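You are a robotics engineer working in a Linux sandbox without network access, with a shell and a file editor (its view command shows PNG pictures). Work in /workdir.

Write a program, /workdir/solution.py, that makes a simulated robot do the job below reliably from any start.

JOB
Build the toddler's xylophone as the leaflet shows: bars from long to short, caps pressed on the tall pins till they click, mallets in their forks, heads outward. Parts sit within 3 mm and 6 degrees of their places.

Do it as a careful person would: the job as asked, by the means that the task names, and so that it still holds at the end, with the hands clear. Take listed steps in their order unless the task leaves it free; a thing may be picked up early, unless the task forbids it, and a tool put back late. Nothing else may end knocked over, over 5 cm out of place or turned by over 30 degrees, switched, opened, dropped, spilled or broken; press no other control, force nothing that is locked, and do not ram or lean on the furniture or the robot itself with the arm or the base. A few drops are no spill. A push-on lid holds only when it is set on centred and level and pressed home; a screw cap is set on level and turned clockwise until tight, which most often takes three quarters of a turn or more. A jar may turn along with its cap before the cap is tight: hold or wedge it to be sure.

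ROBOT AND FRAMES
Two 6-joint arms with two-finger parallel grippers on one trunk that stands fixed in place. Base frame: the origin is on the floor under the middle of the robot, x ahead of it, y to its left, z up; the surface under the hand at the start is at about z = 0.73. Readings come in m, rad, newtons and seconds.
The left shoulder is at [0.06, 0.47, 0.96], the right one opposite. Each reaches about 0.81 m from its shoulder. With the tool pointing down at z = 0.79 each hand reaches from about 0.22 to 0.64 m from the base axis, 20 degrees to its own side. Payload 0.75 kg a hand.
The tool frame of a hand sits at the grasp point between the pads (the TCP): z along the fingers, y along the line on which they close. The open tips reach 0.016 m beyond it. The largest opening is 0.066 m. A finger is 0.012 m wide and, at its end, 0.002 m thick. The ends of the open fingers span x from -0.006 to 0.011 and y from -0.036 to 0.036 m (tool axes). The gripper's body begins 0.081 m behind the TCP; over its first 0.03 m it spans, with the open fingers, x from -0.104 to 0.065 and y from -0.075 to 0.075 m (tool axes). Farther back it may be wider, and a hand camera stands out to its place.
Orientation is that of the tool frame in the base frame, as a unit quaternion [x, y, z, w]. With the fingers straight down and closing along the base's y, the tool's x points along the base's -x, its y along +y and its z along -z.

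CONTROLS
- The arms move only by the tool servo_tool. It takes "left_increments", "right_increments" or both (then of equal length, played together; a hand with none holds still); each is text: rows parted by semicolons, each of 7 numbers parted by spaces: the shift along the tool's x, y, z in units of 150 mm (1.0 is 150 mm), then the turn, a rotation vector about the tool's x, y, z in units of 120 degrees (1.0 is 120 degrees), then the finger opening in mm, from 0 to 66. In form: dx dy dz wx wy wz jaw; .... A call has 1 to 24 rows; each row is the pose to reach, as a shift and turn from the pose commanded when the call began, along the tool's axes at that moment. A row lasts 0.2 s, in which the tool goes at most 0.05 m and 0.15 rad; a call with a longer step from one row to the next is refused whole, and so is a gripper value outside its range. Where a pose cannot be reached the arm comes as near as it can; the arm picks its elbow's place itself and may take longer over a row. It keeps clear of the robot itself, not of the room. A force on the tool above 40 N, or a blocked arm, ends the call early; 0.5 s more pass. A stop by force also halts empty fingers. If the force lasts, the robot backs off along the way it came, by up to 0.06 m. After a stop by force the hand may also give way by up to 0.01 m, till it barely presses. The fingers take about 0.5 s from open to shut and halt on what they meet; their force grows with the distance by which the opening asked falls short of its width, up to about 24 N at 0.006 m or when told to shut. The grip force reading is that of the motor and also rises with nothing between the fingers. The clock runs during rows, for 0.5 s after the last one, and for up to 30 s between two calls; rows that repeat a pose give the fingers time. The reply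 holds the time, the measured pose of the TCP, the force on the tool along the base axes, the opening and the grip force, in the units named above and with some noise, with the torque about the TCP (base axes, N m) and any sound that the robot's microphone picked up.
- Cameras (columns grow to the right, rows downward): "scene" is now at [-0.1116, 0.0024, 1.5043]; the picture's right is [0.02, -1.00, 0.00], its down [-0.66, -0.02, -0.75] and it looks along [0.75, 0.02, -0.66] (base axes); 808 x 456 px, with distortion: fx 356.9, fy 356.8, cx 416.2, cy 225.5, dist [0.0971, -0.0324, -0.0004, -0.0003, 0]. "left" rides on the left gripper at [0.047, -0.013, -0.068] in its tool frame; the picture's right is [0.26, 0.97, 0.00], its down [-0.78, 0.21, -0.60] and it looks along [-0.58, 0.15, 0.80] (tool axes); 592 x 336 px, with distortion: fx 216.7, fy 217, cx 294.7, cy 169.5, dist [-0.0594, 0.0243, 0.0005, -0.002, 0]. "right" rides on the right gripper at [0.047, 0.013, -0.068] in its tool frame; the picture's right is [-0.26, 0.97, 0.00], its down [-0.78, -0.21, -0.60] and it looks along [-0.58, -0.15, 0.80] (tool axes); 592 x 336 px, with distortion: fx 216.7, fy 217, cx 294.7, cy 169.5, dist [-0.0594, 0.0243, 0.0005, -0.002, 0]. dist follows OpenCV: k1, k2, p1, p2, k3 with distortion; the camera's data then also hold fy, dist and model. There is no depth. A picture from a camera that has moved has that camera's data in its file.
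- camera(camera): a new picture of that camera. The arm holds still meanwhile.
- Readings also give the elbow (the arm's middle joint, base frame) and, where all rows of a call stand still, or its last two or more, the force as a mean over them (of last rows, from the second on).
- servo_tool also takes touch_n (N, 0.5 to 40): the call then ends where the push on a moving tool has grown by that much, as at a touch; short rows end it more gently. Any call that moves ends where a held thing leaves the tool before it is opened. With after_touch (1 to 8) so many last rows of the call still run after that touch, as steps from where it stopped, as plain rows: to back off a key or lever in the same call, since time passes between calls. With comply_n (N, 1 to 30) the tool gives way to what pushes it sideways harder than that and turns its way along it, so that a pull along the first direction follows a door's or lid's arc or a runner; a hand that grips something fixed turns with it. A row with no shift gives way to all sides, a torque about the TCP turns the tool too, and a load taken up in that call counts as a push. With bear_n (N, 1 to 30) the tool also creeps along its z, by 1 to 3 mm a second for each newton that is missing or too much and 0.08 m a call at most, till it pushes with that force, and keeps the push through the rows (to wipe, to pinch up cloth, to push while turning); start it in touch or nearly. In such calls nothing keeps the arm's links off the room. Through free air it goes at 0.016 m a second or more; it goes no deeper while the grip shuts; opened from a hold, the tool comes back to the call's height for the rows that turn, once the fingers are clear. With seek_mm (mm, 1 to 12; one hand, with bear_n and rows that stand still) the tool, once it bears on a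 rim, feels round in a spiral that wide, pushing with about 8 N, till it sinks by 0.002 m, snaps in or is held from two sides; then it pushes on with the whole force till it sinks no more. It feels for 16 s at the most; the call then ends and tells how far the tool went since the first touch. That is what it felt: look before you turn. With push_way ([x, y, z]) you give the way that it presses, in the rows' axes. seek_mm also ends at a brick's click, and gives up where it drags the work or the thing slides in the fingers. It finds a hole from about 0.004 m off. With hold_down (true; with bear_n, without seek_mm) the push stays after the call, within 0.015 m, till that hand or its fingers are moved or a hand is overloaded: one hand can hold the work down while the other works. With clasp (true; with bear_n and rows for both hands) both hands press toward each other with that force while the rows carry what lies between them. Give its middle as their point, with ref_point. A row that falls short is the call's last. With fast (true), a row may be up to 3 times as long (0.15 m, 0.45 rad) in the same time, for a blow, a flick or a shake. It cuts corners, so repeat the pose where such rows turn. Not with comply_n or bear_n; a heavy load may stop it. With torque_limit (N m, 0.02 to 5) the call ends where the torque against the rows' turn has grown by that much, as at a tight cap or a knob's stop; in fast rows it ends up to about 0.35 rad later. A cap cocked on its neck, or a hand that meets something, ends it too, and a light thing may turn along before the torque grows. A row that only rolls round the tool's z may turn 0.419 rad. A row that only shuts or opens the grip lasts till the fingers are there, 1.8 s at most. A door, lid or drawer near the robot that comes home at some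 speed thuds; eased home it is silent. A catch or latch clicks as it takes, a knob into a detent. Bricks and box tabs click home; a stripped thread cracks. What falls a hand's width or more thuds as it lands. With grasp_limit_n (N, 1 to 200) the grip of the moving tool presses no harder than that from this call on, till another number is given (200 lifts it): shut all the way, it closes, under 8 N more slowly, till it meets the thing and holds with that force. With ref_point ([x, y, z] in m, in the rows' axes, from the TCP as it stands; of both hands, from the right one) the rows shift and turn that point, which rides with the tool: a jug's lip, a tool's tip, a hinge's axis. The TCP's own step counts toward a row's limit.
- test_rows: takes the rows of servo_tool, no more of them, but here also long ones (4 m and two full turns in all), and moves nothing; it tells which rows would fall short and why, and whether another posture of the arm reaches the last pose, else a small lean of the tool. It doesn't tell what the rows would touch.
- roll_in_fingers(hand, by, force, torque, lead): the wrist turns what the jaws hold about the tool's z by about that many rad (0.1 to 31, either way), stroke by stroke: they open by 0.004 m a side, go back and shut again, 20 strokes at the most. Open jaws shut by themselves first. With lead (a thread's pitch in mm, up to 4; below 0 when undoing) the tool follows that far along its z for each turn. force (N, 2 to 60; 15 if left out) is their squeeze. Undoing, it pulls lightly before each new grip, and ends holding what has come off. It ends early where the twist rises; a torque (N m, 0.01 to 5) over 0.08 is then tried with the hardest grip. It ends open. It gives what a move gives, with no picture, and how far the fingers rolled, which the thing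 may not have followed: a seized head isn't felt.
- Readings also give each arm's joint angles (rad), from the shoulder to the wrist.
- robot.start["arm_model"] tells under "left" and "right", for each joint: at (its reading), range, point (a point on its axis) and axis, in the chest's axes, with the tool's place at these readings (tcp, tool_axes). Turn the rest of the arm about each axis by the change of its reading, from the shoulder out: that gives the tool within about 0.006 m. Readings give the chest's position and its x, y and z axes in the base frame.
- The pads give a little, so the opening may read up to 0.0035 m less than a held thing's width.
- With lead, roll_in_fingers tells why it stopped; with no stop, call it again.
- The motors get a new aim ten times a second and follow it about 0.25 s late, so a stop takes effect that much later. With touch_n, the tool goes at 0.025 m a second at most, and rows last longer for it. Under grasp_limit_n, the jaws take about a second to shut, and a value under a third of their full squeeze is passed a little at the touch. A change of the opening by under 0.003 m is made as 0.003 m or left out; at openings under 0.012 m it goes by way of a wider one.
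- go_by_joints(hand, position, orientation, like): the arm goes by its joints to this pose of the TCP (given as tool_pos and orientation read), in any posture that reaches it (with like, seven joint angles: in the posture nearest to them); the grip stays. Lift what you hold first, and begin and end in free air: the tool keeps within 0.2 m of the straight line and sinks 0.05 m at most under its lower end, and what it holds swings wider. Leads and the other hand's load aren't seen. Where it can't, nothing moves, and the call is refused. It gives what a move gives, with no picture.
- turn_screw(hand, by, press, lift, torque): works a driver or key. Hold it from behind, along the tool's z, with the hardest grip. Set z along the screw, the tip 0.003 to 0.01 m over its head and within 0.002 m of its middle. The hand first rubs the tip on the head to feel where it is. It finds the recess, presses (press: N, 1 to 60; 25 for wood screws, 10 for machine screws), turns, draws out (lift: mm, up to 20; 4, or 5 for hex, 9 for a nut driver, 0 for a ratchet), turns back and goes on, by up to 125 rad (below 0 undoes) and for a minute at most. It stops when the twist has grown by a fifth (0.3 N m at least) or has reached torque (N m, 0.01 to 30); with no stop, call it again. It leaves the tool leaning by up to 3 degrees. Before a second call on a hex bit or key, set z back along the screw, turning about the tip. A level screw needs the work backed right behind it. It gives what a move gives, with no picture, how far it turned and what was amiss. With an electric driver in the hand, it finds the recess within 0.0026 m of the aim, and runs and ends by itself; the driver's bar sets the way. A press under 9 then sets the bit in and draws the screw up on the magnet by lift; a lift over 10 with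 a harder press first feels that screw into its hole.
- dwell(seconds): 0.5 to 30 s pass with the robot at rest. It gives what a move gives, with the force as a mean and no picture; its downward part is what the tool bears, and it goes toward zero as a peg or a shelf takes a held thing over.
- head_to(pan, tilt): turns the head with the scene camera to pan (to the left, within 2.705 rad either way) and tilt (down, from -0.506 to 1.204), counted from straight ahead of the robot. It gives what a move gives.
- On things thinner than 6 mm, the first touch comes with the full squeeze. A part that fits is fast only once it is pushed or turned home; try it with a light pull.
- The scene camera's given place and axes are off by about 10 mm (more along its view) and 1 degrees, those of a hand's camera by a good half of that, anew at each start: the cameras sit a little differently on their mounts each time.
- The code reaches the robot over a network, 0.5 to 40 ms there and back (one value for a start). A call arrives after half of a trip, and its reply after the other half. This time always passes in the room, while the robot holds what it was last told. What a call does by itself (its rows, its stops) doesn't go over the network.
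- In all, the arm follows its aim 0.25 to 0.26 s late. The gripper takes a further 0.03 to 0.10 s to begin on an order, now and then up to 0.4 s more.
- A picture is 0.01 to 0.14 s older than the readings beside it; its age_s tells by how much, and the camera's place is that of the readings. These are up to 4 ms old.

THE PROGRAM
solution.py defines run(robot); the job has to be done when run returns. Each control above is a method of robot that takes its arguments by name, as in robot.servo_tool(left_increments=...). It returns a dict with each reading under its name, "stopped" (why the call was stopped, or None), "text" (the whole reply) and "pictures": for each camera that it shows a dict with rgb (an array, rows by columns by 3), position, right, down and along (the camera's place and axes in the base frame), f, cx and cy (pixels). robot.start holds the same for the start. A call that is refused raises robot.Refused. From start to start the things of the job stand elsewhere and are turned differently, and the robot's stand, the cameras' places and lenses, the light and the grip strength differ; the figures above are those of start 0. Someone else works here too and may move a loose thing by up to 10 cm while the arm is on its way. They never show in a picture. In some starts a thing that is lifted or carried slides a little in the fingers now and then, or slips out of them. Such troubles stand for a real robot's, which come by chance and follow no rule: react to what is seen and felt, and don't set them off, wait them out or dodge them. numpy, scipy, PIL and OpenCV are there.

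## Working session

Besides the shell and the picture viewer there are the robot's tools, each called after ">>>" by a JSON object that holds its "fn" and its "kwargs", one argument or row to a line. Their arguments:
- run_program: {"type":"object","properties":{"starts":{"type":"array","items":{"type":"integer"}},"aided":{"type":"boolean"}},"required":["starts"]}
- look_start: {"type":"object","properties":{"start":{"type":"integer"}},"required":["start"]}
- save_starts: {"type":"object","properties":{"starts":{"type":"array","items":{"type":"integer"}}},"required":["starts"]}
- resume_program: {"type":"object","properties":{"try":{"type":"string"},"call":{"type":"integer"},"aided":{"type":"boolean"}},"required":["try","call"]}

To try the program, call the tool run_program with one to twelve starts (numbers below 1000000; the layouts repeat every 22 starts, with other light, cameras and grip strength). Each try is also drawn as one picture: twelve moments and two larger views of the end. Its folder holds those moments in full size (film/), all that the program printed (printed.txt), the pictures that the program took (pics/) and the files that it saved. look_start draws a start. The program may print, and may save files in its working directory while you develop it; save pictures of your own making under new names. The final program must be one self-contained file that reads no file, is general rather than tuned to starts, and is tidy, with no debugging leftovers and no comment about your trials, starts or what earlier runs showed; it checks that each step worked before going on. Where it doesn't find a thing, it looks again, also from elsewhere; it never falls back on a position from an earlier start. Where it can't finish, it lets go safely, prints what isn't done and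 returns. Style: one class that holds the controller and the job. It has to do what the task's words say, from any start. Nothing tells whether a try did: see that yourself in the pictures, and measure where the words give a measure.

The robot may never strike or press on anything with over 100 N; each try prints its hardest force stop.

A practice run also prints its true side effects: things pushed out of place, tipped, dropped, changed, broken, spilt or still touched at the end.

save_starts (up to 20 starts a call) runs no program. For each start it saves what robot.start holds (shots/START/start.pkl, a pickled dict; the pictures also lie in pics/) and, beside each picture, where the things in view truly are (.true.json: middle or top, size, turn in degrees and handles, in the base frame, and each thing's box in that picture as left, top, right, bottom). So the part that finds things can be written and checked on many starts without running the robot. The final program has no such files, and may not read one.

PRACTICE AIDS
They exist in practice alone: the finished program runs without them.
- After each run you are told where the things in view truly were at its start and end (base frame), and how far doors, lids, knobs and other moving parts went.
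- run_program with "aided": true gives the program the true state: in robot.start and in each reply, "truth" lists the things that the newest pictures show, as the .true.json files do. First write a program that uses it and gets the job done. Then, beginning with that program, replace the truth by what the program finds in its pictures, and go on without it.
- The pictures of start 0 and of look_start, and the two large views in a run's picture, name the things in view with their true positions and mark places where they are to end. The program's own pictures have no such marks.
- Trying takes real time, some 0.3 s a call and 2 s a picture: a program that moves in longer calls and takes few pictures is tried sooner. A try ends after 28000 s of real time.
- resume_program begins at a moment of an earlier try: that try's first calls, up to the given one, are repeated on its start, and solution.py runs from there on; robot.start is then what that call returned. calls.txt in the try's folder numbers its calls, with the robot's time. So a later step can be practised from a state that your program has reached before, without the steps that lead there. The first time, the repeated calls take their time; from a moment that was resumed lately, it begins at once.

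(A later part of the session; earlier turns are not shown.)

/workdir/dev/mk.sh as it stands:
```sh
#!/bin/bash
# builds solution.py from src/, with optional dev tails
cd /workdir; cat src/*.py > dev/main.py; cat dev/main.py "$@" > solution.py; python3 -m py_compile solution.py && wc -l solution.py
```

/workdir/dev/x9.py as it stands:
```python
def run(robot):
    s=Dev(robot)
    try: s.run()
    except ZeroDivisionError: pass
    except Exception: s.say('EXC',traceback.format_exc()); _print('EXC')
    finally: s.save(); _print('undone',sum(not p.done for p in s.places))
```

```bash
cd /workdir; cat dev/t42.py; echo ------; cat dev/t43.py; echo ------; cat dev/t47.py; echo -----; cat dev/off.py; echo ----; cat dev/t40.py; echo ---; cat dev/t46.py
```

```text
exec(open('/workdir/dev/off.py').read())
from multiprocessing import Pool
CASES={'m74':('026_start74',636,700,'mallet',(618,131,56)),'m75':('026_start75',638,704,'mallet',(630,190,13)),'m76':('026_start76',731,761,'mallet',(621,-188,12)),'o79':('026_start79',109,160,'orange bar',(516,90,47)),'g57':('025_start57',190,620,'green bar',(365,32,3)),'b63':('025_start63',254,488,'blue bar',(317,-33,2.5)),'m60':('025_start60',763,1000,'mallet',(500,156,58)),
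 'm61':('025_start61',1105,1400,'mallet',(512,104,55)),'m54':('024_start54',619,749,'mallet',(520,49,53)),'m56':('025_start56',811,900,'mallet',(618,-208,13)),
 'c65':('025_start65',972,1239,'cap',(476,44,21)),'c61':('025_start61',406,492,'cap',(499,-198,22)),'m57':('025_start57',1424,1432,'mallet',(629,-198,13))}
def prep(key):
    run,a,b,name,at=CASES[key]; run='/workdir/runs/'+run
    snap=min(glob.glob(run+'/s/setback*'),key=lambda f:abs(int(f.split('_')[-1][:-4])-a)); s,view=load(run,snap)
    s.note=lambda *a:None
    return s,view,[n for n in s.cams if a<n<=b],name,np.array(at)*MM
def job(key):
    s,view,ns,name,at=prep(key); out=[]; t=time.time(); seen=0
    for n in ns[:int(os.environ.get('N',24))]:
        v=view(n); s.correction[v.hand]=np.eye(4); v=view(n); s.sight_frame(v,least=.7); miss=s.missing()
        px=pixels_of(v,at[None]); vis=in_sight(v,px)[0] and length(at-v.T[:3,3])<.33; seen+=vis
        s.find_parts([v],fallen=True)
        for p in miss:
            if p.T is not None: out.append((n,(p.T[:3,3]-at)*1000))
            p.T=None
        if vis and not(out and out[-1][0]==n): out.append((n,None))
    good=[n for n,d in out if d is not None and length(d)<8]
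    return '%s: %d visible, %d good, %.1f s/view; missed %s; wrong %s'%(key,seen,len(good),(time.time()-t)/len(ns[:24]),[n for n,d in out if d is None],[(n,d.round().tolist()) for n,d in out if d is not None and length(d)>=8])
if __name__=='__main__':
    with Pool(2) as P:
        for r in P.imap(job,sys.argv[1:] or list(CASES)): _print(r,flush=True)
------
exec(open('/workdir/dev/off.py').read())
def case(run,snap,name,T=None):
    s,view=load('runs/'+run,'runs/%s/s/%s.pkl'%(run,snap)); s.note=lambda*a:None; s.mishaps=[]
    place=[p for p in s.places if not p.done][0]
    part=[p for p in s.parts if p.name==name and p.seat is None][0]
    if T is not None: part.T=T
    elif name=='mallet': part=min([p for p in s.parts if p.name==name and p.T is not None],key=lambda p:length(p.T[:3,3]-[.618,-.208,.013]))
    for k in range(4):
        t=time.time(); r,g=s.way_from(part,place); _print(run,show(part.T),'route',r and ('%.1f'%r.cost,r.hand,r.final,apply(g,PAD)*1000),'%.1fs'%(time.time()-t))
        if r and r.cost<AWKWARD+3*k: break
        t=time.time(); p=s.best_push(part); _print('   push',p and ('%.1f'%p[0],p[1],pose_text(p[2]),p[3]*1000,show(p[4])),'%.1fs'%(time.time()-t))
        if not p: break
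        part.T=p[4]
tw=lambda *x:from_twist(np.r_[np.array(x[:3])*MM,np.radians(x[3:])])
if __name__=='__main__':
    case('025_start55','setback_112','orange bar',tw(534.5,142.9,39.5,0.1,-0.2,2.9))
    case('025_start62','setback_103','orange bar')
    case('025_start64','setback_101','orange bar',tw(546.3,90.8,39.8,-2.8,-0.2,0.5))
    f=sorted(glob.glob('runs/025_start56/s/setback*'),key=lambda f:int(f.split('_')[-1][:-4])); f=[x for x in f if int(x.split('_')[-1][:-4])>815][0]
    case('025_start56',f.split('/')[-1][:-4],'mallet')
------
exec(open('/workdir/dev/off.py').read())
s,view=load('runs/026_start76','runs/026_start76/s/setback_733.pkl'); s.note=lambda*a:None; s.mishaps=[]
part=[p for p in s.parts if p.name=='mallet' and p.seat is None][0]; _print(show(part.T),apply(inv(s.frame()),part.T[:3,3])*1000)
boxes,own=s.surroundings(part,3*MM),moved(part.T,part.boxes)
ways=leaning(*grid(np.arange(-90,91,15)*DEG,np.arange(5,56,10)*DEG).T)
for spot,way,ru in s.pushes(part):
    if length(way)<.03 or length(way)>.04: continue
    end=s.pushed_to(part,spot,way,True,boxes); r=ru[1]; start=spot-r*unit(way)
    tools=pose(ways,np.r_[start[:2],max(s.floor(start),start[2])])@shift(*-TIP); ok=np.isfinite(s.pose_costs('right',tools))
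    g=np.minimum.reduce([clearances(finger_pieces(0),shift(*k*(way+r*unit(way)))@tools,boxes) for k in (0,.5,1)]); b=clearances(body_pieces('right'),tools,boxes); o=clearances(finger_pieces(0),tools,own)
    k=np.argmax(np.where(ok,np.minimum(np.minimum(g,b),o-.002),-1))
    _print((spot-part.T[:3,3])*1000,way*1000,'path',end is not None,'reach',ok.sum(),'fingers %.1f body %.1f own %.1f'%(g[k]*1e3,b[k]*1e3,o[k]*1e3),pose_text(tools[k])[-24:])
-----
exec(open('/workdir/dev/main.py').read())
exec(open('/workdir/dev/dev.py').read())
import sys,glob,json
sys.path.insert(0,'/workdir/dev'); from sheet import sheet
def replay(run,cls=XylophoneBuilder):
    L=pickle.load(open(run+'/log.pkl','rb')); s=cls(SimpleNamespace(start=L[0][2])); V=[]
    for i,l in enumerate(L):
        if 'left_tool_pos' in l[2]: s.reading=l[2]
        if l[0]=='camera' and l[1]['camera']!='scene':
            s.robot.camera=lambda camera:l[2]; v=s.look(l[1]['camera']); v.n=i+1; V.append(v)
    return s,V
from PIL import Image
def load(run,snap,first=None):
    """Dev restored from a snapshot, and a function that gives the view of call n (my numbering)"""
    L=pickle.load(open(run+'/log.pkl','rb')); snap=os.path.abspath(snap); run=os.path.abspath(run); cwd=os.getcwd(); os.chdir('/tmp')
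    s=Dev(SimpleNamespace(start=[x[2] for x in L if 'left_tool_pos' in x[2]][-1])); s.restore(snap); os.chdir(cwd)
    last=int([l for l in open(run+'/o.txt')][-1].split()[0]); n0=last-len(L)
    cams=[n0+i+1 for i,l in enumerate(L) if l[0]=='camera']
    files=sorted(glob.glob(run+'/pics/*.png'),key=lambda f:int(os.path.basename(f).split('_')[0]))[-len(cams):]
    def view(n):
        l=L[n-n0-1]; f=files[cams.index(n)]; h=l[1]['camera']; assert h in f
        p=json.load(open(f[:-3]+'json')); p['rgb']=np.array(Image.open(f))[...,:3]
        s.reading=[x[2] for x in L[:n-n0] if 'left_tool_pos' in x[2]][-1]; s.robot.camera=lambda camera:{**l[2],'pictures':{h:p}}; s.robot.Refused=ValueError
        v=s.look(h); v.n=n; return v
    s.L=L; s.n0=n0; s.cams=cams
    return s,view
----
exec(open('/workdir/dev/off.py').read())
from multiprocessing import Pool
s,view=load('runs/024_start54','runs/024_start54/s/setback_636.pkl')
for p in s.parts[16:]: p.grips,p.costs=mallet_grips()
def sd(P,boxes):
    back=inv(np.array([b.T for b in boxes])); h=np.array([b.half for b in boxes])[:,None]
    q=abs(apply(back,P))-h
    return (length(np.maximum(q,0))+np.minimum(q.max(-1),0)).min(0)
def settle(x,y,yaw,boxes,relax,rng):
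    t=np.linspace(0.016,HANDLE_LENGTH-0.004,30)
    def drop(x,y,yaw):
        best=None; d=-np.array([np.cos(yaw),np.sin(yaw),0])
        zs=np.arange(0.085,-0.002,-0.0005); ok=sd(np.c_[0*zs+x,0*zs+y,zs],boxes)>HEAD_RADIUS; z0=zs[np.argmin(ok)-1] if not ok.all() else zs[-1]
        P=np.r_[x,y,0]+t[None,:,None]*d+zs[:,None,None]*EZ
        free=(sd(P.reshape(-1,3),boxes)>HANDLE_RADIUS).reshape(len(zs),-1); hz=zs[np.where(free.all(0),len(zs),np.argmin(free,0))-1]
        sl=np.linspace(-.5,.5,101); zh=np.maximum(z0,(hz[None]-sl[:,None]*t).max(1)); E=zh+sl*0.04; k=E.argmin()
        return E[k],pose(about(EZ,yaw)@about(EY,np.arctan(sl[k])),[x,y,zh[k]])
    E,T=drop(x,y,yaw)
    for i in range(relax):
        c=np.r_[x,y,yaw]+rng.normal(size=3)*[.003,.003,.04]; e,t2=drop(*c)
        if e<E-1e-4: E,T,(x,y,yaw)=e,t2,c
    return T
def job(i):
    rng=np.random.default_rng(i); part=s.parts[16] if s.parts[16].T[0,3]<.6 else s.parts[17]; place=s.places[16]
    F=s.frame(); x,y=F[:2,3]+[rng.uniform(-.09,.15),rng.uniform(0.0,.2)]
    boxes=[b for b in s.obstacles(part)+s.floor_boxes()]
    part.T=settle(x,y,rng.uniform(0,2*np.pi),boxes,rng.choice([0,40]),rng); part.shoves=0; s.mishaps=[]; t=time.time()
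    T=part.T.copy(); r,g=s.way_from(part,place); txt='%d %s yaw %.0f pitch %.0f: '%(i,apply(inv(F),T[:3,3])*1000,np.degrees(heading(T)),np.degrees(np.arcsin(T[2,0])))
    txt+='%.1f %s'%(r.cost,r.final) if r else 'NONE'
    if not r or r.cost>AWKWARD:
        p=s.best_push(part); txt+=' push %s'%(p and '%.1f'%p[0])
    return txt+' %.1fs'%(time.time()-t)
if __name__=='__main__':
    with Pool(os.cpu_count()) as P:
        R=P.map(job,range(int(sys.argv[1])),1)
    for r in R:
        if 'push' in r: _print(r)
    _print(len(R),'none',sum('NONE' in r for r in R),'stuck',sum('NONE push None' in r for r in R),'time',np.mean([float(r.split()[-1][:-1]) for r in R]))
---
exec(open('/workdir/dev/off.py').read())
from multiprocessing import Pool
def job(run):
    snap=min(glob.glob(run+'/s/fill*'),key=lambda f:int(f.split('_')[-1][:-4])); s,view=load(run,snap); s.note=lambda*a:None
    old=[(p.name,p.T) for p in s.parts]; V=[]
    for n in s.cams[:16]:
        for h in HANDS: s.correction[h]=np.eye(4)
        v=view(n); s.sight_frame(v,least=.7); V.append(v)
    for p in s.parts: p.T=None
    t=time.time(); s.find_parts(V); t=time.time()-t; out=[]
    for p in s.parts:
        if p.T is None: out.append(p.name+' MISSING'); continue
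        d,T=min(((length((T-p.T)[:3,3]),T) for n,T in old if n==p.name and T is not None),key=lambda x:x[0],default=(9,None))
        ax=2 if p.kind=='cap' else 0
        a=np.degrees(np.arccos(min(1,(abs if p.kind=='bar' else float)(T[:3,ax]@p.T[:3,ax])))) if T is not None else 0
        if d>.004 or a>4 or (p.kind=='bar' and p.T[2,2]<.95): out.append('%s off %.0f mm %.0f deg %s'%(p.name,d*1000,a,show(p.T)))
    return run[5:],'%.0fs'%t,out
if __name__=='__main__':
    with Pool(2) as P:
        for r in P.imap(job,sorted(sum([glob.glob('runs/%s*'%a) for a in sys.argv[1:]],[]))): _print(*r,flush=True)
```

```bash
cd /workdir; dev/mk.sh dev/dev.py dev/x9.py; (timeout 500 python3 dev/t47.py 2>&1 | tail -40) & (timeout 500 python3 dev/t43.py 2>&1 | tail -30); wait
```

```text
2165 solution.py
[ 620.2 -188.8   12.2   -1.    -0.9  -93.8] [  99.  -149.1   12.2]
[11.  73.4 -2. ] [-34.9   2.3  -0. ] path False reach 12 fingers -17.9 body 4.9 own 3.1 3] az 60 tilt 35 xz 0.57
[ 13.2 106.7  -2. ] [-34.9   2.3  -0. ] path False reach 9 fingers -19.8 body -5.5 own 2.6 3] az 15 tilt 35 xz 0.57
[ 8.7 40.1 -2. ] [-34.9   2.3  -0. ] path False reach 22 fingers -15.4 body 6.2 own 4.5 3] az 75 tilt 35 xz 0.57
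[ 15.2 136.3  -2. ] [-34.9   2.3  -0. ] path False reach 4 fingers -21.1 body -24.6 own 0.4 5] az 30 tilt 45 xz 0.71
[ 6.8 10.6 -2. ] [-34.9   2.3  -0. ] path False reach 25 fingers -14.9 body 24.2 own -1.9 7] az 75 tilt 25 xz 0.42
[-1.1 74.2 -2. ] [34.9 -2.3  0. ] path False reach 27 fingers -10.6 body 18.7 own 12.2 7] az 75 tilt 25 xz 0.42
[  1.1 107.5  -2. ] [34.9 -2.3  0. ] path False reach 18 fingers -11.2 body 18.7 own 10.8 7] az 60 tilt 25 xz 0.42
[-3.3 40.9 -2. ] [34.9 -2.3  0. ] path False reach 35 fingers -13.3 body 35.1 own 7.1 .7] az 0 tilt 15 xz 0.26
[  3.1 137.1  -2. ] [34.9 -2.3  0. ] path True reach 12 fingers -16.8 body -5.4 own 10.5 .5] az 0 tilt 45 xz 0.71
[-5.3 11.4 -2. ] [34.9 -2.3  0. ] path False reach 43 fingers -9.7 body 31.0 own 1.0 ] az -15 tilt 15 xz 0.26
[  9.9 147.8  -2. ] [ -2.3 -34.9  -0. ] path True reach 4 fingers -20.8 body -26.3 own 2.1 5] az 30 tilt 45 xz 0.71
[-0.  -0.1 -2. ] [ 2.3 34.9  0. ] path True reach 42 fingers -7.5 body 32.1 own -4.7 7] az 90 tilt 15 xz 0.26
[-13.    0.1   8. ] [35.  -0.3  0. ] path False reach 49 fingers -14.2 body 4.5 own 4.3 ] az -45 tilt 35 xz 0.57
[-11.3  -6.4   8. ] [30.5 17.2  0. ] path True reach 51 fingers -5.2 body 0.8 own 4.5 4] az 90 tilt 55 xz 0.82
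[ -6.6 -11.2   8. ] [17.8 30.2  0. ] path True reach 53 fingers -4.6 body 0.8 own 5.1 4] az 90 tilt 55 xz 0.82
[ -0.1 -13.    8. ] [ 0.3 35.   0. ] path True reach 47 fingers -4.5 body 40.0 own 2.5 6] az 90 tilt 15 xz 0.26
[  6.4 -11.3   8. ] [-17.2  30.5   0. ] path False reach 38 fingers -7.5 body 40.0 own -0.4 6] az 75 tilt 15 xz 0.26
[11.2 -6.6  8. ] [-30.2  17.8   0. ] path False reach 33 fingers -9.0 body 34.6 own 3.8 ] az -15 tilt 15 xz 0.26
[13.  -0.1  8. ] [-35.    0.3   0. ] path False reach 29 fingers -15.0 body 0.5 own 1.6 ] az -30 tilt 35 xz 0.57
[11.3  6.4  8. ] [-30.5 -17.2   0. ] path False reach 28 fingers -9.4 body 0.8 own -1.8 4] az 75 tilt 55 xz 0.82
[ 6.6 11.2  8. ] [-17.8 -30.2   0. ] path False reach 30 fingers -9.8 body 30.2 own 2.5 7] az 75 tilt 25 xz 0.42
[ 0.1 13.   8. ] [ -0.3 -35.    0. ] path True reach 33 fingers -6.2 body 32.4 own 1.8 3] az 90 tilt 35 xz 0.57
[-6.4 11.3  8. ] [ 17.2 -30.5   0. ] path True reach 37 fingers -7.9 body 36.6 own 2.4 6] az 75 tilt 15 xz 0.26
[-11.2   6.6   8. ] [ 30.2 -17.8   0. ] path True reach 43 fingers -8.9 body 40.0 own -0.9 6.1] az 0 tilt 5 xz 0.09
025_start55 [534.5 142.9  39.5   0.1  -0.2   2.9] route ('12.5', 'left', False, array([-69.9,   1.9,   1.5])) 0.4s
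   push ('5.0', 'left', '[484.  138.4  58. ] az 15 tilt 35 xz 0.57', array([-30.,   0.,   0.]), array([504.5, 142.9,  39.8,   0. ,   0. ,   2.9])) 2.3s
025_start55 [504.5 142.9  39.8   0.    0.    2.9] route ('6.3', 'left', False, array([-59.5,   0. ,   1.5])) 0.4s
025_start62 [537.4  94.5  39.3   0.2   4.6 178.8] route ('12.1', 'left', False, array([69.8, -2.3,  1.6])) 0.3s
   push ('3.6', 'left', '[630.   94.8  50.6] az -15 tilt 35 xz 0.57', array([-61. ,   1.3,  -0. ]), array([502.4,  95.2,  40. ,   0. ,   0. , 178.8])) 2.0s
025_start62 [502.4  95.2  40.    0.    0.  178.8] route ('4.6', 'left', False, array([45. ,  0. ,  1.5])) 0.4s
025_start64 [546.3  90.8  39.8  -2.8  -0.2   0.5] route ('12.1', 'left', False, array([-69.8,   2.3,   1.6])) 0.3s
   push ('3.9', 'left', '[639.   94.1  51.2] az -15 tilt 35 xz 0.57', array([-61. ,  -0.5,  -0. ]), array([511.3,  90.5,  40.6,   0. ,   0. ,   0.5])) 2.0s
025_start64 [511.3  90.5  40.6   0.    0.    0.5] route ('4.6', 'left', False, array([-45. ,   0. ,   1.5])) 0.4s
025_start56 [ 620.3 -209.8   11.7    0.     0.   -90.2] route None 0.4s
   push ('3.2', 'right', '[ 599.9 -218.7   32.8] az 75 tilt 35 xz 0.57', array([25.,  0.,  0.]), array([ 640.3, -209.8,   13. ,   -2.1,   -2.1,  -90.2])) 4.6s
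025_start56 [ 640.3 -209.8   13.    -2.1   -2.1  -90.2] route ('2.0', 'right', True, array([-2.3,  0.8, -3.2])) 0.3s
```

```bash
cd /workdir; timeout 560 python3 dev/t46.py 024 025 026 2>&1 | tail -40
```

```text
024_start31 9s []
024_start32 12s ['green bar off 1 mm 0 deg [ 373.  -246.1    3.5  -17.9  -15.    96.6]']
024_start36 10s ['cap off 11 mm 90 deg [ 369.8 -256.8    8.  -125.     4.8  125. ]']
024_start37 10s []
024_start38 9s ['yellow bar off 4 mm 0 deg [600.7 464.5   6.3  -0.3   0.  103.5]']
024_start40 10s []
024_start41 10s []
024_start45 10s []
024_start46 10s []
024_start48 9s []
024_start50 8s []
024_start54 10s ['cap off 3 mm 39 deg [375.1 149.6  -1.  -24.8  87.5  24.8]']
025_start55 8s []
025_start56 9s []
025_start57 11s []
025_start59 13s []
025_start60 10s []
025_start61 12s []
025_start62 11s []
025_start63 10s []
025_start64 11s []
025_start65 14s ['orange bar off 1 mm 0 deg [716.8 315.3   3.4  17.7  15.5  96.6]']
025_start66 13s []
025_start68 13s []
026_start69 11s []
026_start70 11s []
026_start71 12s []
026_start72 11s []
026_start73 11s ['teal bar off 7 mm 1 deg [ 732.6 -332.3   -4.9   -0.     0.1   70.8]', 'blue bar off 3 mm 7 deg [733.3 292.3   2.3  10.3   2.7 145.5]']
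026_start74 12s []
026_start75 10s []
026_start76 11s ['green bar off 1 mm 0 deg [ 373.8 -246.2    4.3  -17.1  -14.8   96.6]']
026_start77 10s []
026_start78 11s []
026_start79 11s []
026_start80 10s []
```

>>> {"fn": "run_program", "kwargs": {
  "starts": [81,82,83,84,85,86,87,88,89,90,91,92]
}}

```text
start 81: the program ran to its end; ended at 1160 s after 677 calls; force stops 0; side effects: none; picture: runs/027_start81/film.png
truly, at the start (base frame, m): xylophone frame middle [0.521, 0.015, 0.766], turned -90.0 degrees; red tone bar middle [0.595, -0.276, 0.744], turned -88.0 degrees; orange tone bar middle [0.595, 0.25, 0.744], turned -93.0 degrees; yellow tone bar middle [0.648, 0.445, 0.744], turned 57.0 degrees; green tone bar middle [0.595, -0.332, 0.744], turned -91.0 degrees; teal tone bar middle [0.595, -0.22, 0.744], turned -88.0 degrees; blue tone bar middle [0.729, 0.351, 0.743], turned -94.0 degrees; purple tone bar middle [0.517, -0.444, 0.744], turned -88.0 degrees; pink tone bar middle [0.517, 0.382, 0.744], turned 25.0 degrees; xylophone mallet middle [0.676, 0.112, 0.755], turned 90.0 degrees; xylophone mallet middle [0.676, -0.083, 0.755], turned -90.0 degrees; pin cap middle [0.683, 0.289, 0.746], turned 61.0 degrees; pin cap middle [0.604, -0.472, 0.737], turned 59.0 degrees; pin cap middle [0.709, 0.255, 0.746], turned -172.0 degrees; pin cap middle [0.719, -0.269, 0.746], turned -12.0 degrees; pin cap middle [0.384, 0.091, 0.746], turned -73.0 degrees
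truly, at the end (base frame, m): xylophone frame middle [0.521, 0.015, 0.766], turned -90.0 degrees; red tone bar middle [0.549, 0.168, 0.778], turned -91.0 degrees; orange tone bar middle [0.549, 0.126, 0.778], turned -90.0 degrees; yellow tone bar middle [0.55, 0.08, 0.778], turned 90.0 degrees; green tone bar middle [0.549, 0.036, 0.778], turned -90.0 degrees; teal tone bar middle [0.549, -0.008, 0.778], turned -90.0 degrees; blue tone bar middle [0.549, -0.052, 0.778], turned 90.0 degrees; purple tone bar middle [0.549, -0.096, 0.778], turned 90.0 degrees; pink tone bar middle [0.55, -0.14, 0.778], turned -90.0 degrees; xylophone mallet middle [0.442, 0.114, 0.769], turned 90.0 degrees; xylophone mallet middle [0.441, -0.084, 0.769], turned -91.0 degrees; pin cap middle [0.591, 0.125, 0.792], turned 92.0 degrees; pin cap middle [0.581, -0.139, 0.792], turned 76.0 degrees; pin cap middle [0.589, 0.081, 0.792], turned 157.0 degrees; pin cap middle [0.583, -0.051, 0.792], turned 19.0 degrees; pin cap middle [0.588, 0.037, 0.792], turned -132.0 degrees
undone 0

start 82: the program ran to its end; ended at 1007 s after 598 calls; force stops 0; side effects: none; picture: runs/027_start82/film.png
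truly, at the start (base frame, m): xylophone frame middle [0.521, 0.015, 0.766], turned -90.0 degrees; red tone bar middle [0.478, -0.386, 0.744], turned 178.0 degrees; orange tone bar middle [0.595, 0.25, 0.744], turned -93.0 degrees; yellow tone bar middle [0.6, 0.462, 0.744], turned -167.0 degrees; green tone bar middle [0.679, -0.378, 0.744], turned -99.0 degrees; teal tone bar middle [0.551, -0.275, 0.744], turned 11.0 degrees; blue tone bar middle [0.678, 0.407, 0.744], turned -173.0 degrees; purple tone bar middle [0.539, -0.428, 0.744], turned -177.0 degrees; pink tone bar middle [0.454, 0.444, 0.744], turned -112.0 degrees; xylophone mallet middle [0.676, 0.112, 0.755], turned 90.0 degrees; xylophone mallet middle [0.676, -0.083, 0.755], turned -90.0 degrees; pin cap middle [0.588, 0.294, 0.746], turned 60.0 degrees; pin cap middle [0.383, -0.275, 0.746], turned 159.0 degrees; pin cap middle [0.366, 0.05, 0.737], turned 159.0 degrees; pin cap middle [0.367, -0.198, 0.737], turned -167.0 degrees; pin cap middle [0.682, 0.307, 0.746], turned 1.0 degrees
truly, at the end (base frame, m): xylophone frame middle [0.521, 0.015, 0.766], turned -90.0 degrees; red tone bar middle [0.551, 0.168, 0.778], turned 90.0 degrees; orange tone bar middle [0.551, 0.124, 0.778], turned -90.0 degrees; yellow tone bar middle [0.55, 0.08, 0.778], turned 90.0 degrees; green tone bar middle [0.55, 0.036, 0.778], turned -90.0 degrees; teal tone bar middle [0.55, -0.008, 0.778], turned -90.0 degrees; blue tone bar middle [0.55, -0.052, 0.778], turned -90.0 degrees; purple tone bar middle [0.55, -0.096, 0.778], turned 90.0 degrees; pink tone bar middle [0.55, -0.14, 0.778], turned 89.0 degrees; xylophone mallet middle [0.442, 0.114, 0.769], turned 90.0 degrees; xylophone mallet middle [0.442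, -0.084, 0.769], turned -90.0 degrees; pin cap middle [0.591, 0.125, 0.792], turned 30.0 degrees; pin cap middle [0.582, -0.095, 0.792], turned -63.0 degrees; pin cap middle [0.588, 0.037, 0.792], turned 121.0 degrees; pin cap middle [0.586, -0.007, 0.792], turned -104.0 degrees; pin cap middle [0.594, 0.169, 0.792], turned -74.0 degrees
undone 0

start 83: the program ran to its end; ended at 1217 s after 723 calls; force stops 0; side effects: none; picture: runs/027_start83/film.png
truly, at the start (base frame, m): xylophone frame middle [0.521, -0.035, 0.766], turned -90.0 degrees; red tone bar middle [0.646, -0.512, 0.743], turned -171.0 degrees; orange tone bar middle [0.595, 0.2, 0.744], turned -93.0 degrees; yellow tone bar middle [0.651, 0.401, 0.744], turned 91.0 degrees; green tone bar middle [0.535, -0.39, 0.744], turned -89.0 degrees; teal tone bar middle [0.595, -0.27, 0.744], turned -88.0 degrees; blue tone bar middle [0.595, 0.312, 0.744], turned -93.0 degrees; purple tone bar middle [0.531, -0.457, 0.744], turned -108.0 degrees; pink tone bar middle [0.595, 0.256, 0.744], turned -91.0 degrees; xylophone mallet middle [0.676, 0.062, 0.755], turned 90.0 degrees; xylophone mallet middle [0.675, -0.133, 0.755], turned -90.0 degrees; pin cap middle [0.436, 0.281, 0.746], turned 28.0 degrees; pin cap middle [0.616, -0.312, 0.746], turned 36.0 degrees; pin cap middle [0.441, 0.358, 0.746], turned -11.0 degrees; pin cap middle [0.411, -0.282, 0.746], turned 46.0 degrees; pin cap middle [0.489, 0.34, 0.746], turned -27.0 degrees
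truly, at the end (base frame, m): xylophone frame middle [0.52, -0.035, 0.766], turned -90.0 degrees; red tone bar middle [0.549, 0.119, 0.778], turned -90.0 degrees; orange tone bar middle [0.549, 0.074, 0.778], turned -90.0 degrees; yellow tone bar middle [0.548, 0.031, 0.778], turned 90.0 degrees; green tone bar middle [0.55, -0.013, 0.778], turned 90.0 degrees; teal tone bar middle [0.55, -0.058, 0.778], turned -90.0 degrees; blue tone bar middle [0.549, -0.102, 0.778], turned -90.0 degrees; purple tone bar middle [0.549, -0.146, 0.778], turned 90.0 degrees; pink tone bar middle [0.55, -0.19, 0.778], turned -90.0 degrees; xylophone mallet middle [0.442, 0.063, 0.769], turned 90.0 degrees; xylophone mallet middle [0.441, -0.134, 0.769], turned -90.0 degrees; pin cap middle [0.588, 0.031, 0.792], turned 165.0 degrees; pin cap middle [0.581, -0.145, 0.792], turned -13.0 degrees; pin cap middle [0.593, 0.119, 0.792], turned 3.0 degrees; pin cap middle [0.585, -0.057, 0.792], turned -47.0 degrees; pin cap middle [0.591, 0.075, 0.792], turned -145.0 degrees
undone 0

start 84: the program ran to its end; ended at 1153 s after 673 calls; force stops 0; side effects: none; picture: runs/027_start84/film.png
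truly, at the start (base frame, m): xylophone frame middle [0.521, -0.035, 0.766], turned -90.0 degrees; red tone bar middle [0.58, -0.328, 0.744], turned 95.0 degrees; orange tone bar middle [0.571, 0.246, 0.744], turned -97.0 degrees; yellow tone bar middle [0.589, 0.422, 0.744], turned 128.0 degrees; green tone bar middle [0.532, -0.514, 0.735], turned 87.0 degrees; teal tone bar middle [0.716, -0.343, 0.744], turned 179.0 degrees; blue tone bar middle [0.623, 0.195, 0.744], turned -94.0 degrees; purple tone bar middle [0.502, -0.406, 0.744], turned 51.0 degrees; pink tone bar middle [0.391, 0.325, 0.744], turned -140.0 degrees; xylophone mallet middle [0.676, 0.063, 0.755], turned 90.0 degrees; xylophone mallet middle [0.676, -0.133, 0.755], turned -90.0 degrees; pin cap middle [0.466, 0.366, 0.746], turned -44.0 degrees; pin cap middle [0.59, -0.446, 0.746], turned 133.0 degrees; pin cap middle [0.707, 0.256, 0.746], turned -130.0 degrees; pin cap middle [0.658, -0.469, 0.746], turned -51.0 degrees; pin cap middle [0.382, 0.131, 0.746], turned -112.0 degrees
truly, at the end (base frame, m): xylophone frame middle [0.521, -0.035, 0.766], turned -90.0 degrees; red tone bar middle [0.55, 0.118, 0.778], turned 90.0 degrees; orange tone bar middle [0.551, 0.074, 0.778], turned -90.0 degrees; yellow tone bar middle [0.549, 0.03, 0.778], turned 90.0 degrees; green tone bar middle [0.549, -0.014, 0.778], turned -90.0 degrees; teal tone bar middle [0.551, -0.058, 0.778], turned 90.0 degrees; blue tone bar middle [0.551, -0.101, 0.778], turned -90.0 degrees; purple tone bar middle [0.551, -0.146, 0.778], turned -90.0 degrees; pink tone bar middle [0.551, -0.19, 0.778], turned 90.0 degrees; xylophone mallet middle [0.443, 0.062, 0.769], turned 90.0 degrees; xylophone mallet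 middle [0.442, -0.134, 0.769], turned -90.0 degrees; pin cap middle [0.594, 0.119, 0.792], turned 47.0 degrees; pin cap middle [0.583, -0.145, 0.792], turned 43.0 degrees; pin cap middle [0.589, 0.031, 0.792], turned -129.0 degrees; pin cap middle [0.582, -0.189, 0.792], turned -97.0 degrees; pin cap middle [0.588, -0.013, 0.792], turned -126.0 degrees
undone 0

start 85: the program ran to its end; ended at 1043 s after 626 calls; force stops 0; side effects: none; picture: runs/027_start85/film.png
truly, at the start (base frame, m): xylophone frame middle [0.521, 0.015, 0.766], turned -90.0 degrees; red tone bar middle [0.595, -0.276, 0.744], turned -88.0 degrees; orange tone bar middle [0.595, 0.25, 0.744], turned -93.0 degrees; yellow tone bar middle [0.409, 0.339, 0.744], turned 85.0 degrees; green tone bar middle [0.595, -0.332, 0.744], turned -91.0 degrees; teal tone bar middle [0.595, -0.22, 0.744], turned -88.0 degrees; blue tone bar middle [0.646, 0.426, 0.744], turned -139.0 degrees; purple tone bar middle [0.464, -0.4, 0.744], turned 77.0 degrees; pink tone bar middle [0.595, 0.306, 0.744], turned -91.0 degrees; xylophone mallet middle [0.676, 0.112, 0.755], turned 90.0 degrees; xylophone mallet middle [0.676, -0.083, 0.755], turned -90.0 degrees; pin cap middle [0.558, 0.407, 0.746], turned -103.0 degrees; pin cap middle [0.419, -0.318, 0.746], turned -137.0 degrees; pin cap middle [0.504, 0.295, 0.746], turned 179.0 degrees; pin cap middle [0.732, -0.287, 0.737], turned -135.0 degrees; pin cap middle [0.694, 0.348, 0.746], turned 87.0 degrees
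truly, at the end (base frame, m): xylophone frame middle [0.521, 0.015, 0.766], turned -90.0 degrees; red tone bar middle [0.551, 0.168, 0.778], turned -90.0 degrees; orange tone bar middle [0.55, 0.125, 0.778], turned -90.0 degrees; yellow tone bar middle [0.549, 0.081, 0.778], turned -90.0 degrees; green tone bar middle [0.549, 0.036, 0.778], turned -90.0 degrees; teal tone bar middle [0.55, -0.008, 0.778], turned -90.0 degrees; blue tone bar middle [0.55, -0.052, 0.778], turned -90.0 degrees; purple tone bar middle [0.55, -0.095, 0.778], turned -90.0 degrees; pink tone bar middle [0.55, -0.139, 0.778], turned -90.0 degrees; xylophone mallet middle [0.441, 0.113, 0.769], turned 90.0 degrees; xylophone mallet middle [0.441, -0.084, 0.769], turned -90.0 degrees; pin cap middle [0.594, 0.169, 0.792], turned -43.0 degrees; pin cap middle [0.582, -0.095, 0.792], turned -50.0 degrees; pin cap middle [0.588, 0.037, 0.792], turned -72.0 degrees; pin cap middle [0.584, -0.051, 0.792], turned -75.0 degrees; pin cap middle [0.589, 0.081, 0.792], turned 43.0 degrees
undone 0

start 86: the program ran to its end; ended at 990 s after 609 calls; force stops 0; side effects: none; picture: runs/027_start86/film.png
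truly, at the start (base frame, m): xylophone frame middle [0.521, -0.035, 0.766], turned -90.0 degrees; red tone bar middle [0.424, -0.39, 0.744], turned 100.0 degrees; orange tone bar middle [0.595, 0.2, 0.744], turned -93.0 degrees; yellow tone bar middle [0.573, 0.421, 0.744], turned 36.0 degrees; green tone bar middle [0.595, -0.382, 0.744], turned -91.0 degrees; teal tone bar middle [0.595, -0.27, 0.744], turned -88.0 degrees; blue tone bar middle [0.676, 0.267, 0.744], turned -70.0 degrees; purple tone bar middle [0.658, -0.466, 0.744], turned 48.0 degrees; pink tone bar middle [0.704, 0.358, 0.744], turned 93.0 degrees; xylophone mallet middle [0.676, 0.062, 0.755], turned 90.0 degrees; xylophone mallet middle [0.675, -0.133, 0.755], turned -90.0 degrees; pin cap middle [0.396, 0.107, 0.746], turned 116.0 degrees; pin cap middle [0.43, -0.33, 0.746], turned -25.0 degrees; pin cap middle [0.452, 0.297, 0.746], turned 169.0 degrees; pin cap middle [0.691, -0.342, 0.746], turned 165.0 degrees; pin cap middle [0.396, 0.322, 0.746], turned -34.0 degrees
truly, at the end (base frame, m): xylophone frame middle [0.521, -0.035, 0.766], turned -90.0 degrees; red tone bar middle [0.551, 0.118, 0.778], turned -90.0 degrees; orange tone bar middle [0.549, 0.074, 0.778], turned -90.0 degrees; yellow tone bar middle [0.549, 0.03, 0.778], turned -91.0 degrees; green tone bar middle [0.549, -0.014, 0.778], turned -90.0 degrees; teal tone bar middle [0.55, -0.058, 0.778], turned -90.0 degrees; blue tone bar middle [0.55, -0.101, 0.778], turned -90.0 degrees; purple tone bar middle [0.551, -0.146, 0.778], turned 90.0 degrees; pink tone bar middle [0.55, -0.19, 0.778], turned 90.0 degrees; xylophone mallet middle [0.441, 0.062, 0.769], turned 90.0 degrees; xylophone mallet middle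 [0.442, -0.135, 0.769], turned -90.0 degrees; pin cap middle [0.589, 0.031, 0.792], turned 88.0 degrees; pin cap middle [0.582, -0.145, 0.792], turned 67.0 degrees; pin cap middle [0.591, 0.075, 0.792], turned 108.0 degrees; pin cap middle [0.581, -0.189, 0.792], turned 164.0 degrees; pin cap middle [0.594, 0.119, 0.792], turned 115.0 degrees
undone 0

start 87: the program ran to its end; ended at 1119 s after 671 calls; force stops 0; side effects: none; picture: runs/027_start87/film.png
truly, at the start (base frame, m): xylophone frame middle [0.521, -0.035, 0.766], turned -90.0 degrees; red tone bar middle [0.693, -0.457, 0.744], turned -62.0 degrees; orange tone bar middle [0.726, 0.305, 0.743], turned -172.0 degrees; yellow tone bar middle [0.561, 0.199, 0.744], turned 96.0 degrees; green tone bar middle [0.595, -0.382, 0.744], turned -91.0 degrees; teal tone bar middle [0.595, -0.27, 0.744], turned -88.0 degrees; blue tone bar middle [0.619, 0.372, 0.744], turned -79.0 degrees; purple tone bar middle [0.495, -0.49, 0.744], turned 148.0 degrees; pink tone bar middle [0.595, 0.256, 0.744], turned -91.0 degrees; xylophone mallet middle [0.676, 0.062, 0.755], turned 90.0 degrees; xylophone mallet middle [0.675, -0.133, 0.755], turned -90.0 degrees; pin cap middle [0.37, 0.103, 0.737], turned 143.0 degrees; pin cap middle [0.397, -0.359, 0.746], turned -90.0 degrees; pin cap middle [0.369, 0.047, 0.737], turned -148.0 degrees; pin cap middle [0.44, -0.278, 0.746], turned 139.0 degrees; pin cap middle [0.396, 0.236, 0.746], turned -90.0 degrees
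truly, at the end (base frame, m): xylophone frame middle [0.521, -0.036, 0.766], turned -90.0 degrees; red tone bar middle [0.55, 0.119, 0.778], turned -90.0 degrees; orange tone bar middle [0.549, 0.075, 0.778], turned -90.0 degrees; yellow tone bar middle [0.549, 0.03, 0.778], turned 90.0 degrees; green tone bar middle [0.549, -0.015, 0.778], turned -90.0 degrees; teal tone bar middle [0.55, -0.059, 0.778], turned -90.0 degrees; blue tone bar middle [0.551, -0.102, 0.778], turned 90.0 degrees; purple tone bar middle [0.551, -0.146, 0.778], turned -90.0 degrees; pink tone bar middle [0.549, -0.19, 0.778], turned -90.0 degrees; xylophone mallet middle [0.442, 0.063, 0.769], turned 90.0 degrees; xylophone mallet middle [0.441, -0.134, 0.769], turned -90.0 degrees; pin cap middle [0.589, 0.03, 0.792], turned 117.0 degrees; pin cap middle [0.582, -0.146, 0.792], turned -164.0 degrees; pin cap middle [0.588, -0.014, 0.792], turned -10.0 degrees; pin cap middle [0.586, -0.058, 0.792], turned 126.0 degrees; pin cap middle [0.592, 0.074, 0.792], turned 2.0 degrees
undone 0

start 88: the program ran to its end; ended at 1158 s after 685 calls; force stops 0; side effects: none; picture: runs/027_start88/film.png
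truly, at the start (base frame, m): xylophone frame middle [0.521, -0.035, 0.766], turned -90.0 degrees; red tone bar middle [0.595, -0.326, 0.744], turned -88.0 degrees; orange tone bar middle [0.595, 0.2, 0.744], turned -93.0 degrees; yellow tone bar middle [0.575, 0.417, 0.744], turned 69.0 degrees; green tone bar middle [0.595, -0.382, 0.744], turned -91.0 degrees; teal tone bar middle [0.595, -0.27, 0.744], turned -88.0 degrees; blue tone bar middle [0.485, 0.322, 0.744], turned -69.0 degrees; purple tone bar middle [0.611, -0.467, 0.744], turned 119.0 degrees; pink tone bar middle [0.697, 0.343, 0.744], turned -98.0 degrees; xylophone mallet middle [0.676, 0.062, 0.755], turned 90.0 degrees; xylophone mallet middle [0.675, -0.133, 0.755], turned -90.0 degrees; pin cap middle [0.683, 0.271, 0.746], turned 70.0 degrees; pin cap middle [0.391, -0.404, 0.746], turned -65.0 degrees; pin cap middle [0.395, 0.183, 0.746], turned 4.0 degrees; pin cap middle [0.37, -0.296, 0.737], turned -21.0 degrees; pin cap middle [0.396, 0.224, 0.746], turned -126.0 degrees
truly, at the end (base frame, m): xylophone frame middle [0.521, -0.035, 0.766], turned -90.0 degrees; red tone bar middle [0.549, 0.118, 0.778], turned -90.0 degrees; orange tone bar middle [0.549, 0.075, 0.778], turned -90.0 degrees; yellow tone bar middle [0.549, 0.03, 0.778], turned -90.0 degrees; green tone bar middle [0.55, -0.014, 0.778], turned -90.0 degrees; teal tone bar middle [0.551, -0.058, 0.778], turned -90.0 degrees; blue tone bar middle [0.551, -0.102, 0.778], turned 90.0 degrees; purple tone bar middle [0.549, -0.146, 0.778], turned 90.0 degrees; pink tone bar middle [0.551, -0.189, 0.778], turned 90.0 degrees; xylophone mallet middle [0.442, 0.062, 0.769], turned 90.0 degrees; xylophone mallet middle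 [0.441, -0.134, 0.769], turned -90.0 degrees; pin cap middle [0.594, 0.119, 0.792], turned 102.0 degrees; pin cap middle [0.584, -0.101, 0.792], turned 129.0 degrees; pin cap middle [0.589, 0.031, 0.792], turned -101.0 degrees; pin cap middle [0.586, -0.057, 0.792], turned -141.0 degrees; pin cap middle [0.592, 0.075, 0.792], turned 142.0 degrees
undone 0

start 89: the program ran to its end; ended at 1171 s after 700 calls; force stops 0; side effects: none; picture: runs/027_start89/film.png
truly, at the start (base frame, m): xylophone frame middle [0.521, -0.035, 0.766], turned -90.0 degrees; red tone bar middle [0.731, -0.337, 0.743], turned -30.0 degrees; orange tone bar middle [0.595, 0.2, 0.744], turned -93.0 degrees; yellow tone bar middle [0.552, 0.362, 0.744], turned 176.0 degrees; green tone bar middle [0.461, -0.377, 0.744], turned -77.0 degrees; teal tone bar middle [0.595, -0.27, 0.744], turned -88.0 degrees; blue tone bar middle [0.421, 0.349, 0.744], turned 99.0 degrees; purple tone bar middle [0.621, -0.513, 0.742], turned -167.0 degrees; pink tone bar middle [0.668, 0.266, 0.744], turned -95.0 degrees; xylophone mallet middle [0.676, 0.062, 0.755], turned 90.0 degrees; xylophone mallet middle [0.675, -0.133, 0.755], turned -90.0 degrees; pin cap middle [0.704, 0.359, 0.746], turned -29.0 degrees; pin cap middle [0.415, -0.248, 0.746], turned -154.0 degrees; pin cap middle [0.4, 0.239, 0.746], turned 152.0 degrees; pin cap middle [0.505, -0.302, 0.746], turned 16.0 degrees; pin cap middle [0.474, 0.176, 0.746], turned 128.0 degrees
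truly, at the end (base frame, m): xylophone frame middle [0.52, -0.035, 0.766], turned -90.0 degrees; red tone bar middle [0.549, 0.118, 0.778], turned -90.0 degrees; orange tone bar middle [0.55, 0.074, 0.778], turned -90.0 degrees; yellow tone bar middle [0.55, 0.03, 0.778], turned 90.0 degrees; green tone bar middle [0.548, -0.014, 0.778], turned 90.0 degrees; teal tone bar middle [0.55, -0.058, 0.778], turned -90.0 degrees; blue tone bar middle [0.549, -0.101, 0.778], turned -90.0 degrees; purple tone bar middle [0.55, -0.146, 0.778], turned -90.0 degrees; pink tone bar middle [0.549, -0.19, 0.778], turned -90.0 degrees; xylophone mallet middle [0.441, 0.063, 0.769], turned 91.0 degrees; xylophone mallet middle [0.441, -0.134, 0.769], turned -90.0 degrees; pin cap middle [0.593, 0.119, 0.792], turned -27.0 degrees; pin cap middle [0.585, -0.057, 0.792], turned -79.0 degrees; pin cap middle [0.588, 0.031, 0.792], turned 46.0 degrees; pin cap middle [0.582, -0.145, 0.792], turned -133.0 degrees; pin cap middle [0.587, -0.013, 0.792], turned -156.0 degrees
undone 0

start 90: the program ran to its end; ended at 1172 s after 689 calls; force stops 0; side effects: none; picture: runs/027_start90/film.png
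truly, at the start (base frame, m): xylophone frame middle [0.536, 0.014, 0.766], turned -89.0 degrees; red tone bar middle [0.595, -0.276, 0.744], turned -88.0 degrees; orange tone bar middle [0.595, 0.25, 0.744], turned -93.0 degrees; yellow tone bar middle [0.643, 0.408, 0.744], turned -86.0 degrees; green tone bar middle [0.595, -0.332, 0.744], turned -91.0 degrees; teal tone bar middle [0.595, -0.22, 0.744], turned -88.0 degrees; blue tone bar middle [0.641, 0.356, 0.744], turned -81.0 degrees; purple tone bar middle [0.578, -0.426, 0.744], turned -18.0 degrees; pink tone bar middle [0.459, 0.424, 0.744], turned -127.0 degrees; xylophone mallet middle [0.676, 0.112, 0.755], turned 90.0 degrees; xylophone mallet middle [0.676, -0.083, 0.755], turned -90.0 degrees; pin cap middle [0.733, 0.298, 0.737], turned 6.0 degrees; pin cap middle [0.463, -0.368, 0.746], turned -60.0 degrees; pin cap middle [0.506, 0.357, 0.746], turned -169.0 degrees; pin cap middle [0.476, -0.228, 0.746], turned 35.0 degrees; pin cap middle [0.395, 0.048, 0.746], turned 115.0 degrees
truly, at the end (base frame, m): xylophone frame middle [0.536, 0.014, 0.766], turned -90.0 degrees; red tone bar middle [0.563, 0.168, 0.778], turned -90.0 degrees; orange tone bar middle [0.564, 0.124, 0.778], turned -90.0 degrees; yellow tone bar middle [0.564, 0.08, 0.778], turned -90.0 degrees; green tone bar middle [0.564, 0.037, 0.778], turned -90.0 degrees; teal tone bar middle [0.564, -0.009, 0.778], turned -90.0 degrees; blue tone bar middle [0.566, -0.052, 0.778], turned 91.0 degrees; purple tone bar middle [0.567, -0.096, 0.778], turned -90.0 degrees; pink tone bar middle [0.567, -0.14, 0.778], turned 90.0 degrees; xylophone mallet middle [0.456, 0.112, 0.769], turned 91.0 degrees; xylophone mallet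 middle [0.458, -0.084, 0.769], turned -89.0 degrees; pin cap middle [0.604, 0.081, 0.792], turned -37.0 degrees; pin cap middle [0.598, -0.095, 0.792], turned 130.0 degrees; pin cap middle [0.606, 0.125, 0.792], turned -124.0 degrees; pin cap middle [0.601, -0.007, 0.792], turned 85.0 degrees; pin cap middle [0.603, 0.037, 0.792], turned 100.0 degrees
undone 0

start 91: the program ran to its end; ended at 1045 s after 625 calls; force stops 0; side effects: none; picture: runs/027_start91/film.png
truly, at the start (base frame, m): xylophone frame middle [0.521, 0.015, 0.766], turned -90.0 degrees; red tone bar middle [0.595, -0.276, 0.744], turned -88.0 degrees; orange tone bar middle [0.595, 0.25, 0.744], turned -93.0 degrees; yellow tone bar middle [0.635, 0.466, 0.744], turned 101.0 degrees; green tone bar middle [0.557, -0.409, 0.744], turned 177.0 degrees; teal tone bar middle [0.595, -0.22, 0.744], turned -88.0 degrees; blue tone bar middle [0.685, 0.38, 0.744], turned 97.0 degrees; purple tone bar middle [0.702, -0.336, 0.744], turned 180.0 degrees; pink tone bar middle [0.595, 0.306, 0.744], turned -91.0 degrees; xylophone mallet middle [0.676, 0.112, 0.755], turned 90.0 degrees; xylophone mallet middle [0.676, -0.083, 0.755], turned -90.0 degrees; pin cap middle [0.389, 0.166, 0.746], turned 56.0 degrees; pin cap middle [0.366, -0.184, 0.737], turned -130.0 degrees; pin cap middle [0.734, 0.332, 0.737], turned 46.0 degrees; pin cap middle [0.604, -0.444, 0.746], turned -109.0 degrees; pin cap middle [0.41, 0.396, 0.746], turned 159.0 degrees
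truly, at the end (base frame, m): xylophone frame middle [0.52, 0.015, 0.766], turned -90.0 degrees; red tone bar middle [0.55, 0.169, 0.778], turned 90.0 degrees; orange tone bar middle [0.55, 0.125, 0.778], turned -90.0 degrees; yellow tone bar middle [0.549, 0.08, 0.778], turned 90.0 degrees; green tone bar middle [0.549, 0.036, 0.778], turned 90.0 degrees; teal tone bar middle [0.549, -0.008, 0.778], turned -90.0 degrees; blue tone bar middle [0.55, -0.052, 0.778], turned 89.0 degrees; purple tone bar middle [0.549, -0.096, 0.778], turned 91.0 degrees; pink tone bar middle [0.55, -0.139, 0.778], turned -90.0 degrees; xylophone mallet middle [0.441, 0.113, 0.769], turned 90.0 degrees; xylophone mallet middle [0.441, -0.083, 0.769], turned -90.0 degrees; pin cap middle [0.587, 0.037, 0.792], turned -32.0 degrees; pin cap middle [0.585, -0.007, 0.792], turned -100.0 degrees; pin cap middle [0.588, 0.081, 0.792], turned -10.0 degrees; pin cap middle [0.58, -0.139, 0.792], turned 166.0 degrees; pin cap middle [0.593, 0.169, 0.792], turned 29.0 degrees
undone 0

start 92: the program ran to its end; ended at 1049 s after 636 calls; force stops 0; side effects: none; picture: runs/027_start92/film.png
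truly, at the start (base frame, m): xylophone frame middle [0.521, -0.035, 0.766], turned -90.0 degrees; red tone bar middle [0.595, -0.326, 0.744], turned -88.0 degrees; orange tone bar middle [0.595, 0.2, 0.744], turned -93.0 degrees; yellow tone bar middle [0.714, 0.272, 0.744], turned -169.0 degrees; green tone bar middle [0.584, -0.425, 0.744], turned -48.0 degrees; teal tone bar middle [0.548, -0.515, 0.735], turned 87.0 degrees; blue tone bar middle [0.577, 0.42, 0.744], turned -91.0 degrees; purple tone bar middle [0.451, -0.453, 0.744], turned -107.0 degrees; pink tone bar middle [0.427, 0.246, 0.744], turned 117.0 degrees; xylophone mallet middle [0.676, 0.062, 0.755], turned 90.0 degrees; xylophone mallet middle [0.675, -0.133, 0.755], turned -90.0 degrees; pin cap middle [0.456, 0.32, 0.746], turned -161.0 degrees; pin cap middle [0.651, -0.277, 0.746], turned -178.0 degrees; pin cap middle [0.366, 0.124, 0.737], turned -39.0 degrees; pin cap middle [0.687, -0.454, 0.746], turned -161.0 degrees; pin cap middle [0.493, 0.355, 0.746], turned 71.0 degrees
truly, at the end (base frame, m): xylophone frame middle [0.522, -0.035, 0.766], turned -90.0 degrees; red tone bar middle [0.551, 0.118, 0.778], turned -90.0 degrees; orange tone bar middle [0.55, 0.074, 0.778], turned -91.0 degrees; yellow tone bar middle [0.55, 0.031, 0.778], turned -90.0 degrees; green tone bar middle [0.55, -0.014, 0.778], turned -90.0 degrees; teal tone bar middle [0.551, -0.058, 0.778], turned -91.0 degrees; blue tone bar middle [0.551, -0.102, 0.778], turned 90.0 degrees; purple tone bar middle [0.551, -0.146, 0.778], turned 90.0 degrees; pink tone bar middle [0.551, -0.19, 0.778], turned 90.0 degrees; xylophone mallet middle [0.442, 0.063, 0.769], turned 90.0 degrees; xylophone mallet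 middle [0.442, -0.135, 0.769], turned -90.0 degrees; pin cap middle [0.59, 0.031, 0.792], turned 90.0 degrees; pin cap middle [0.587, -0.057, 0.792], turned -163.0 degrees; pin cap middle [0.589, -0.013, 0.792], turned -55.0 degrees; pin cap middle [0.582, -0.189, 0.792], turned 163.0 degrees; pin cap middle [0.595, 0.119, 0.792], turned 145.0 degrees
undone 0
```

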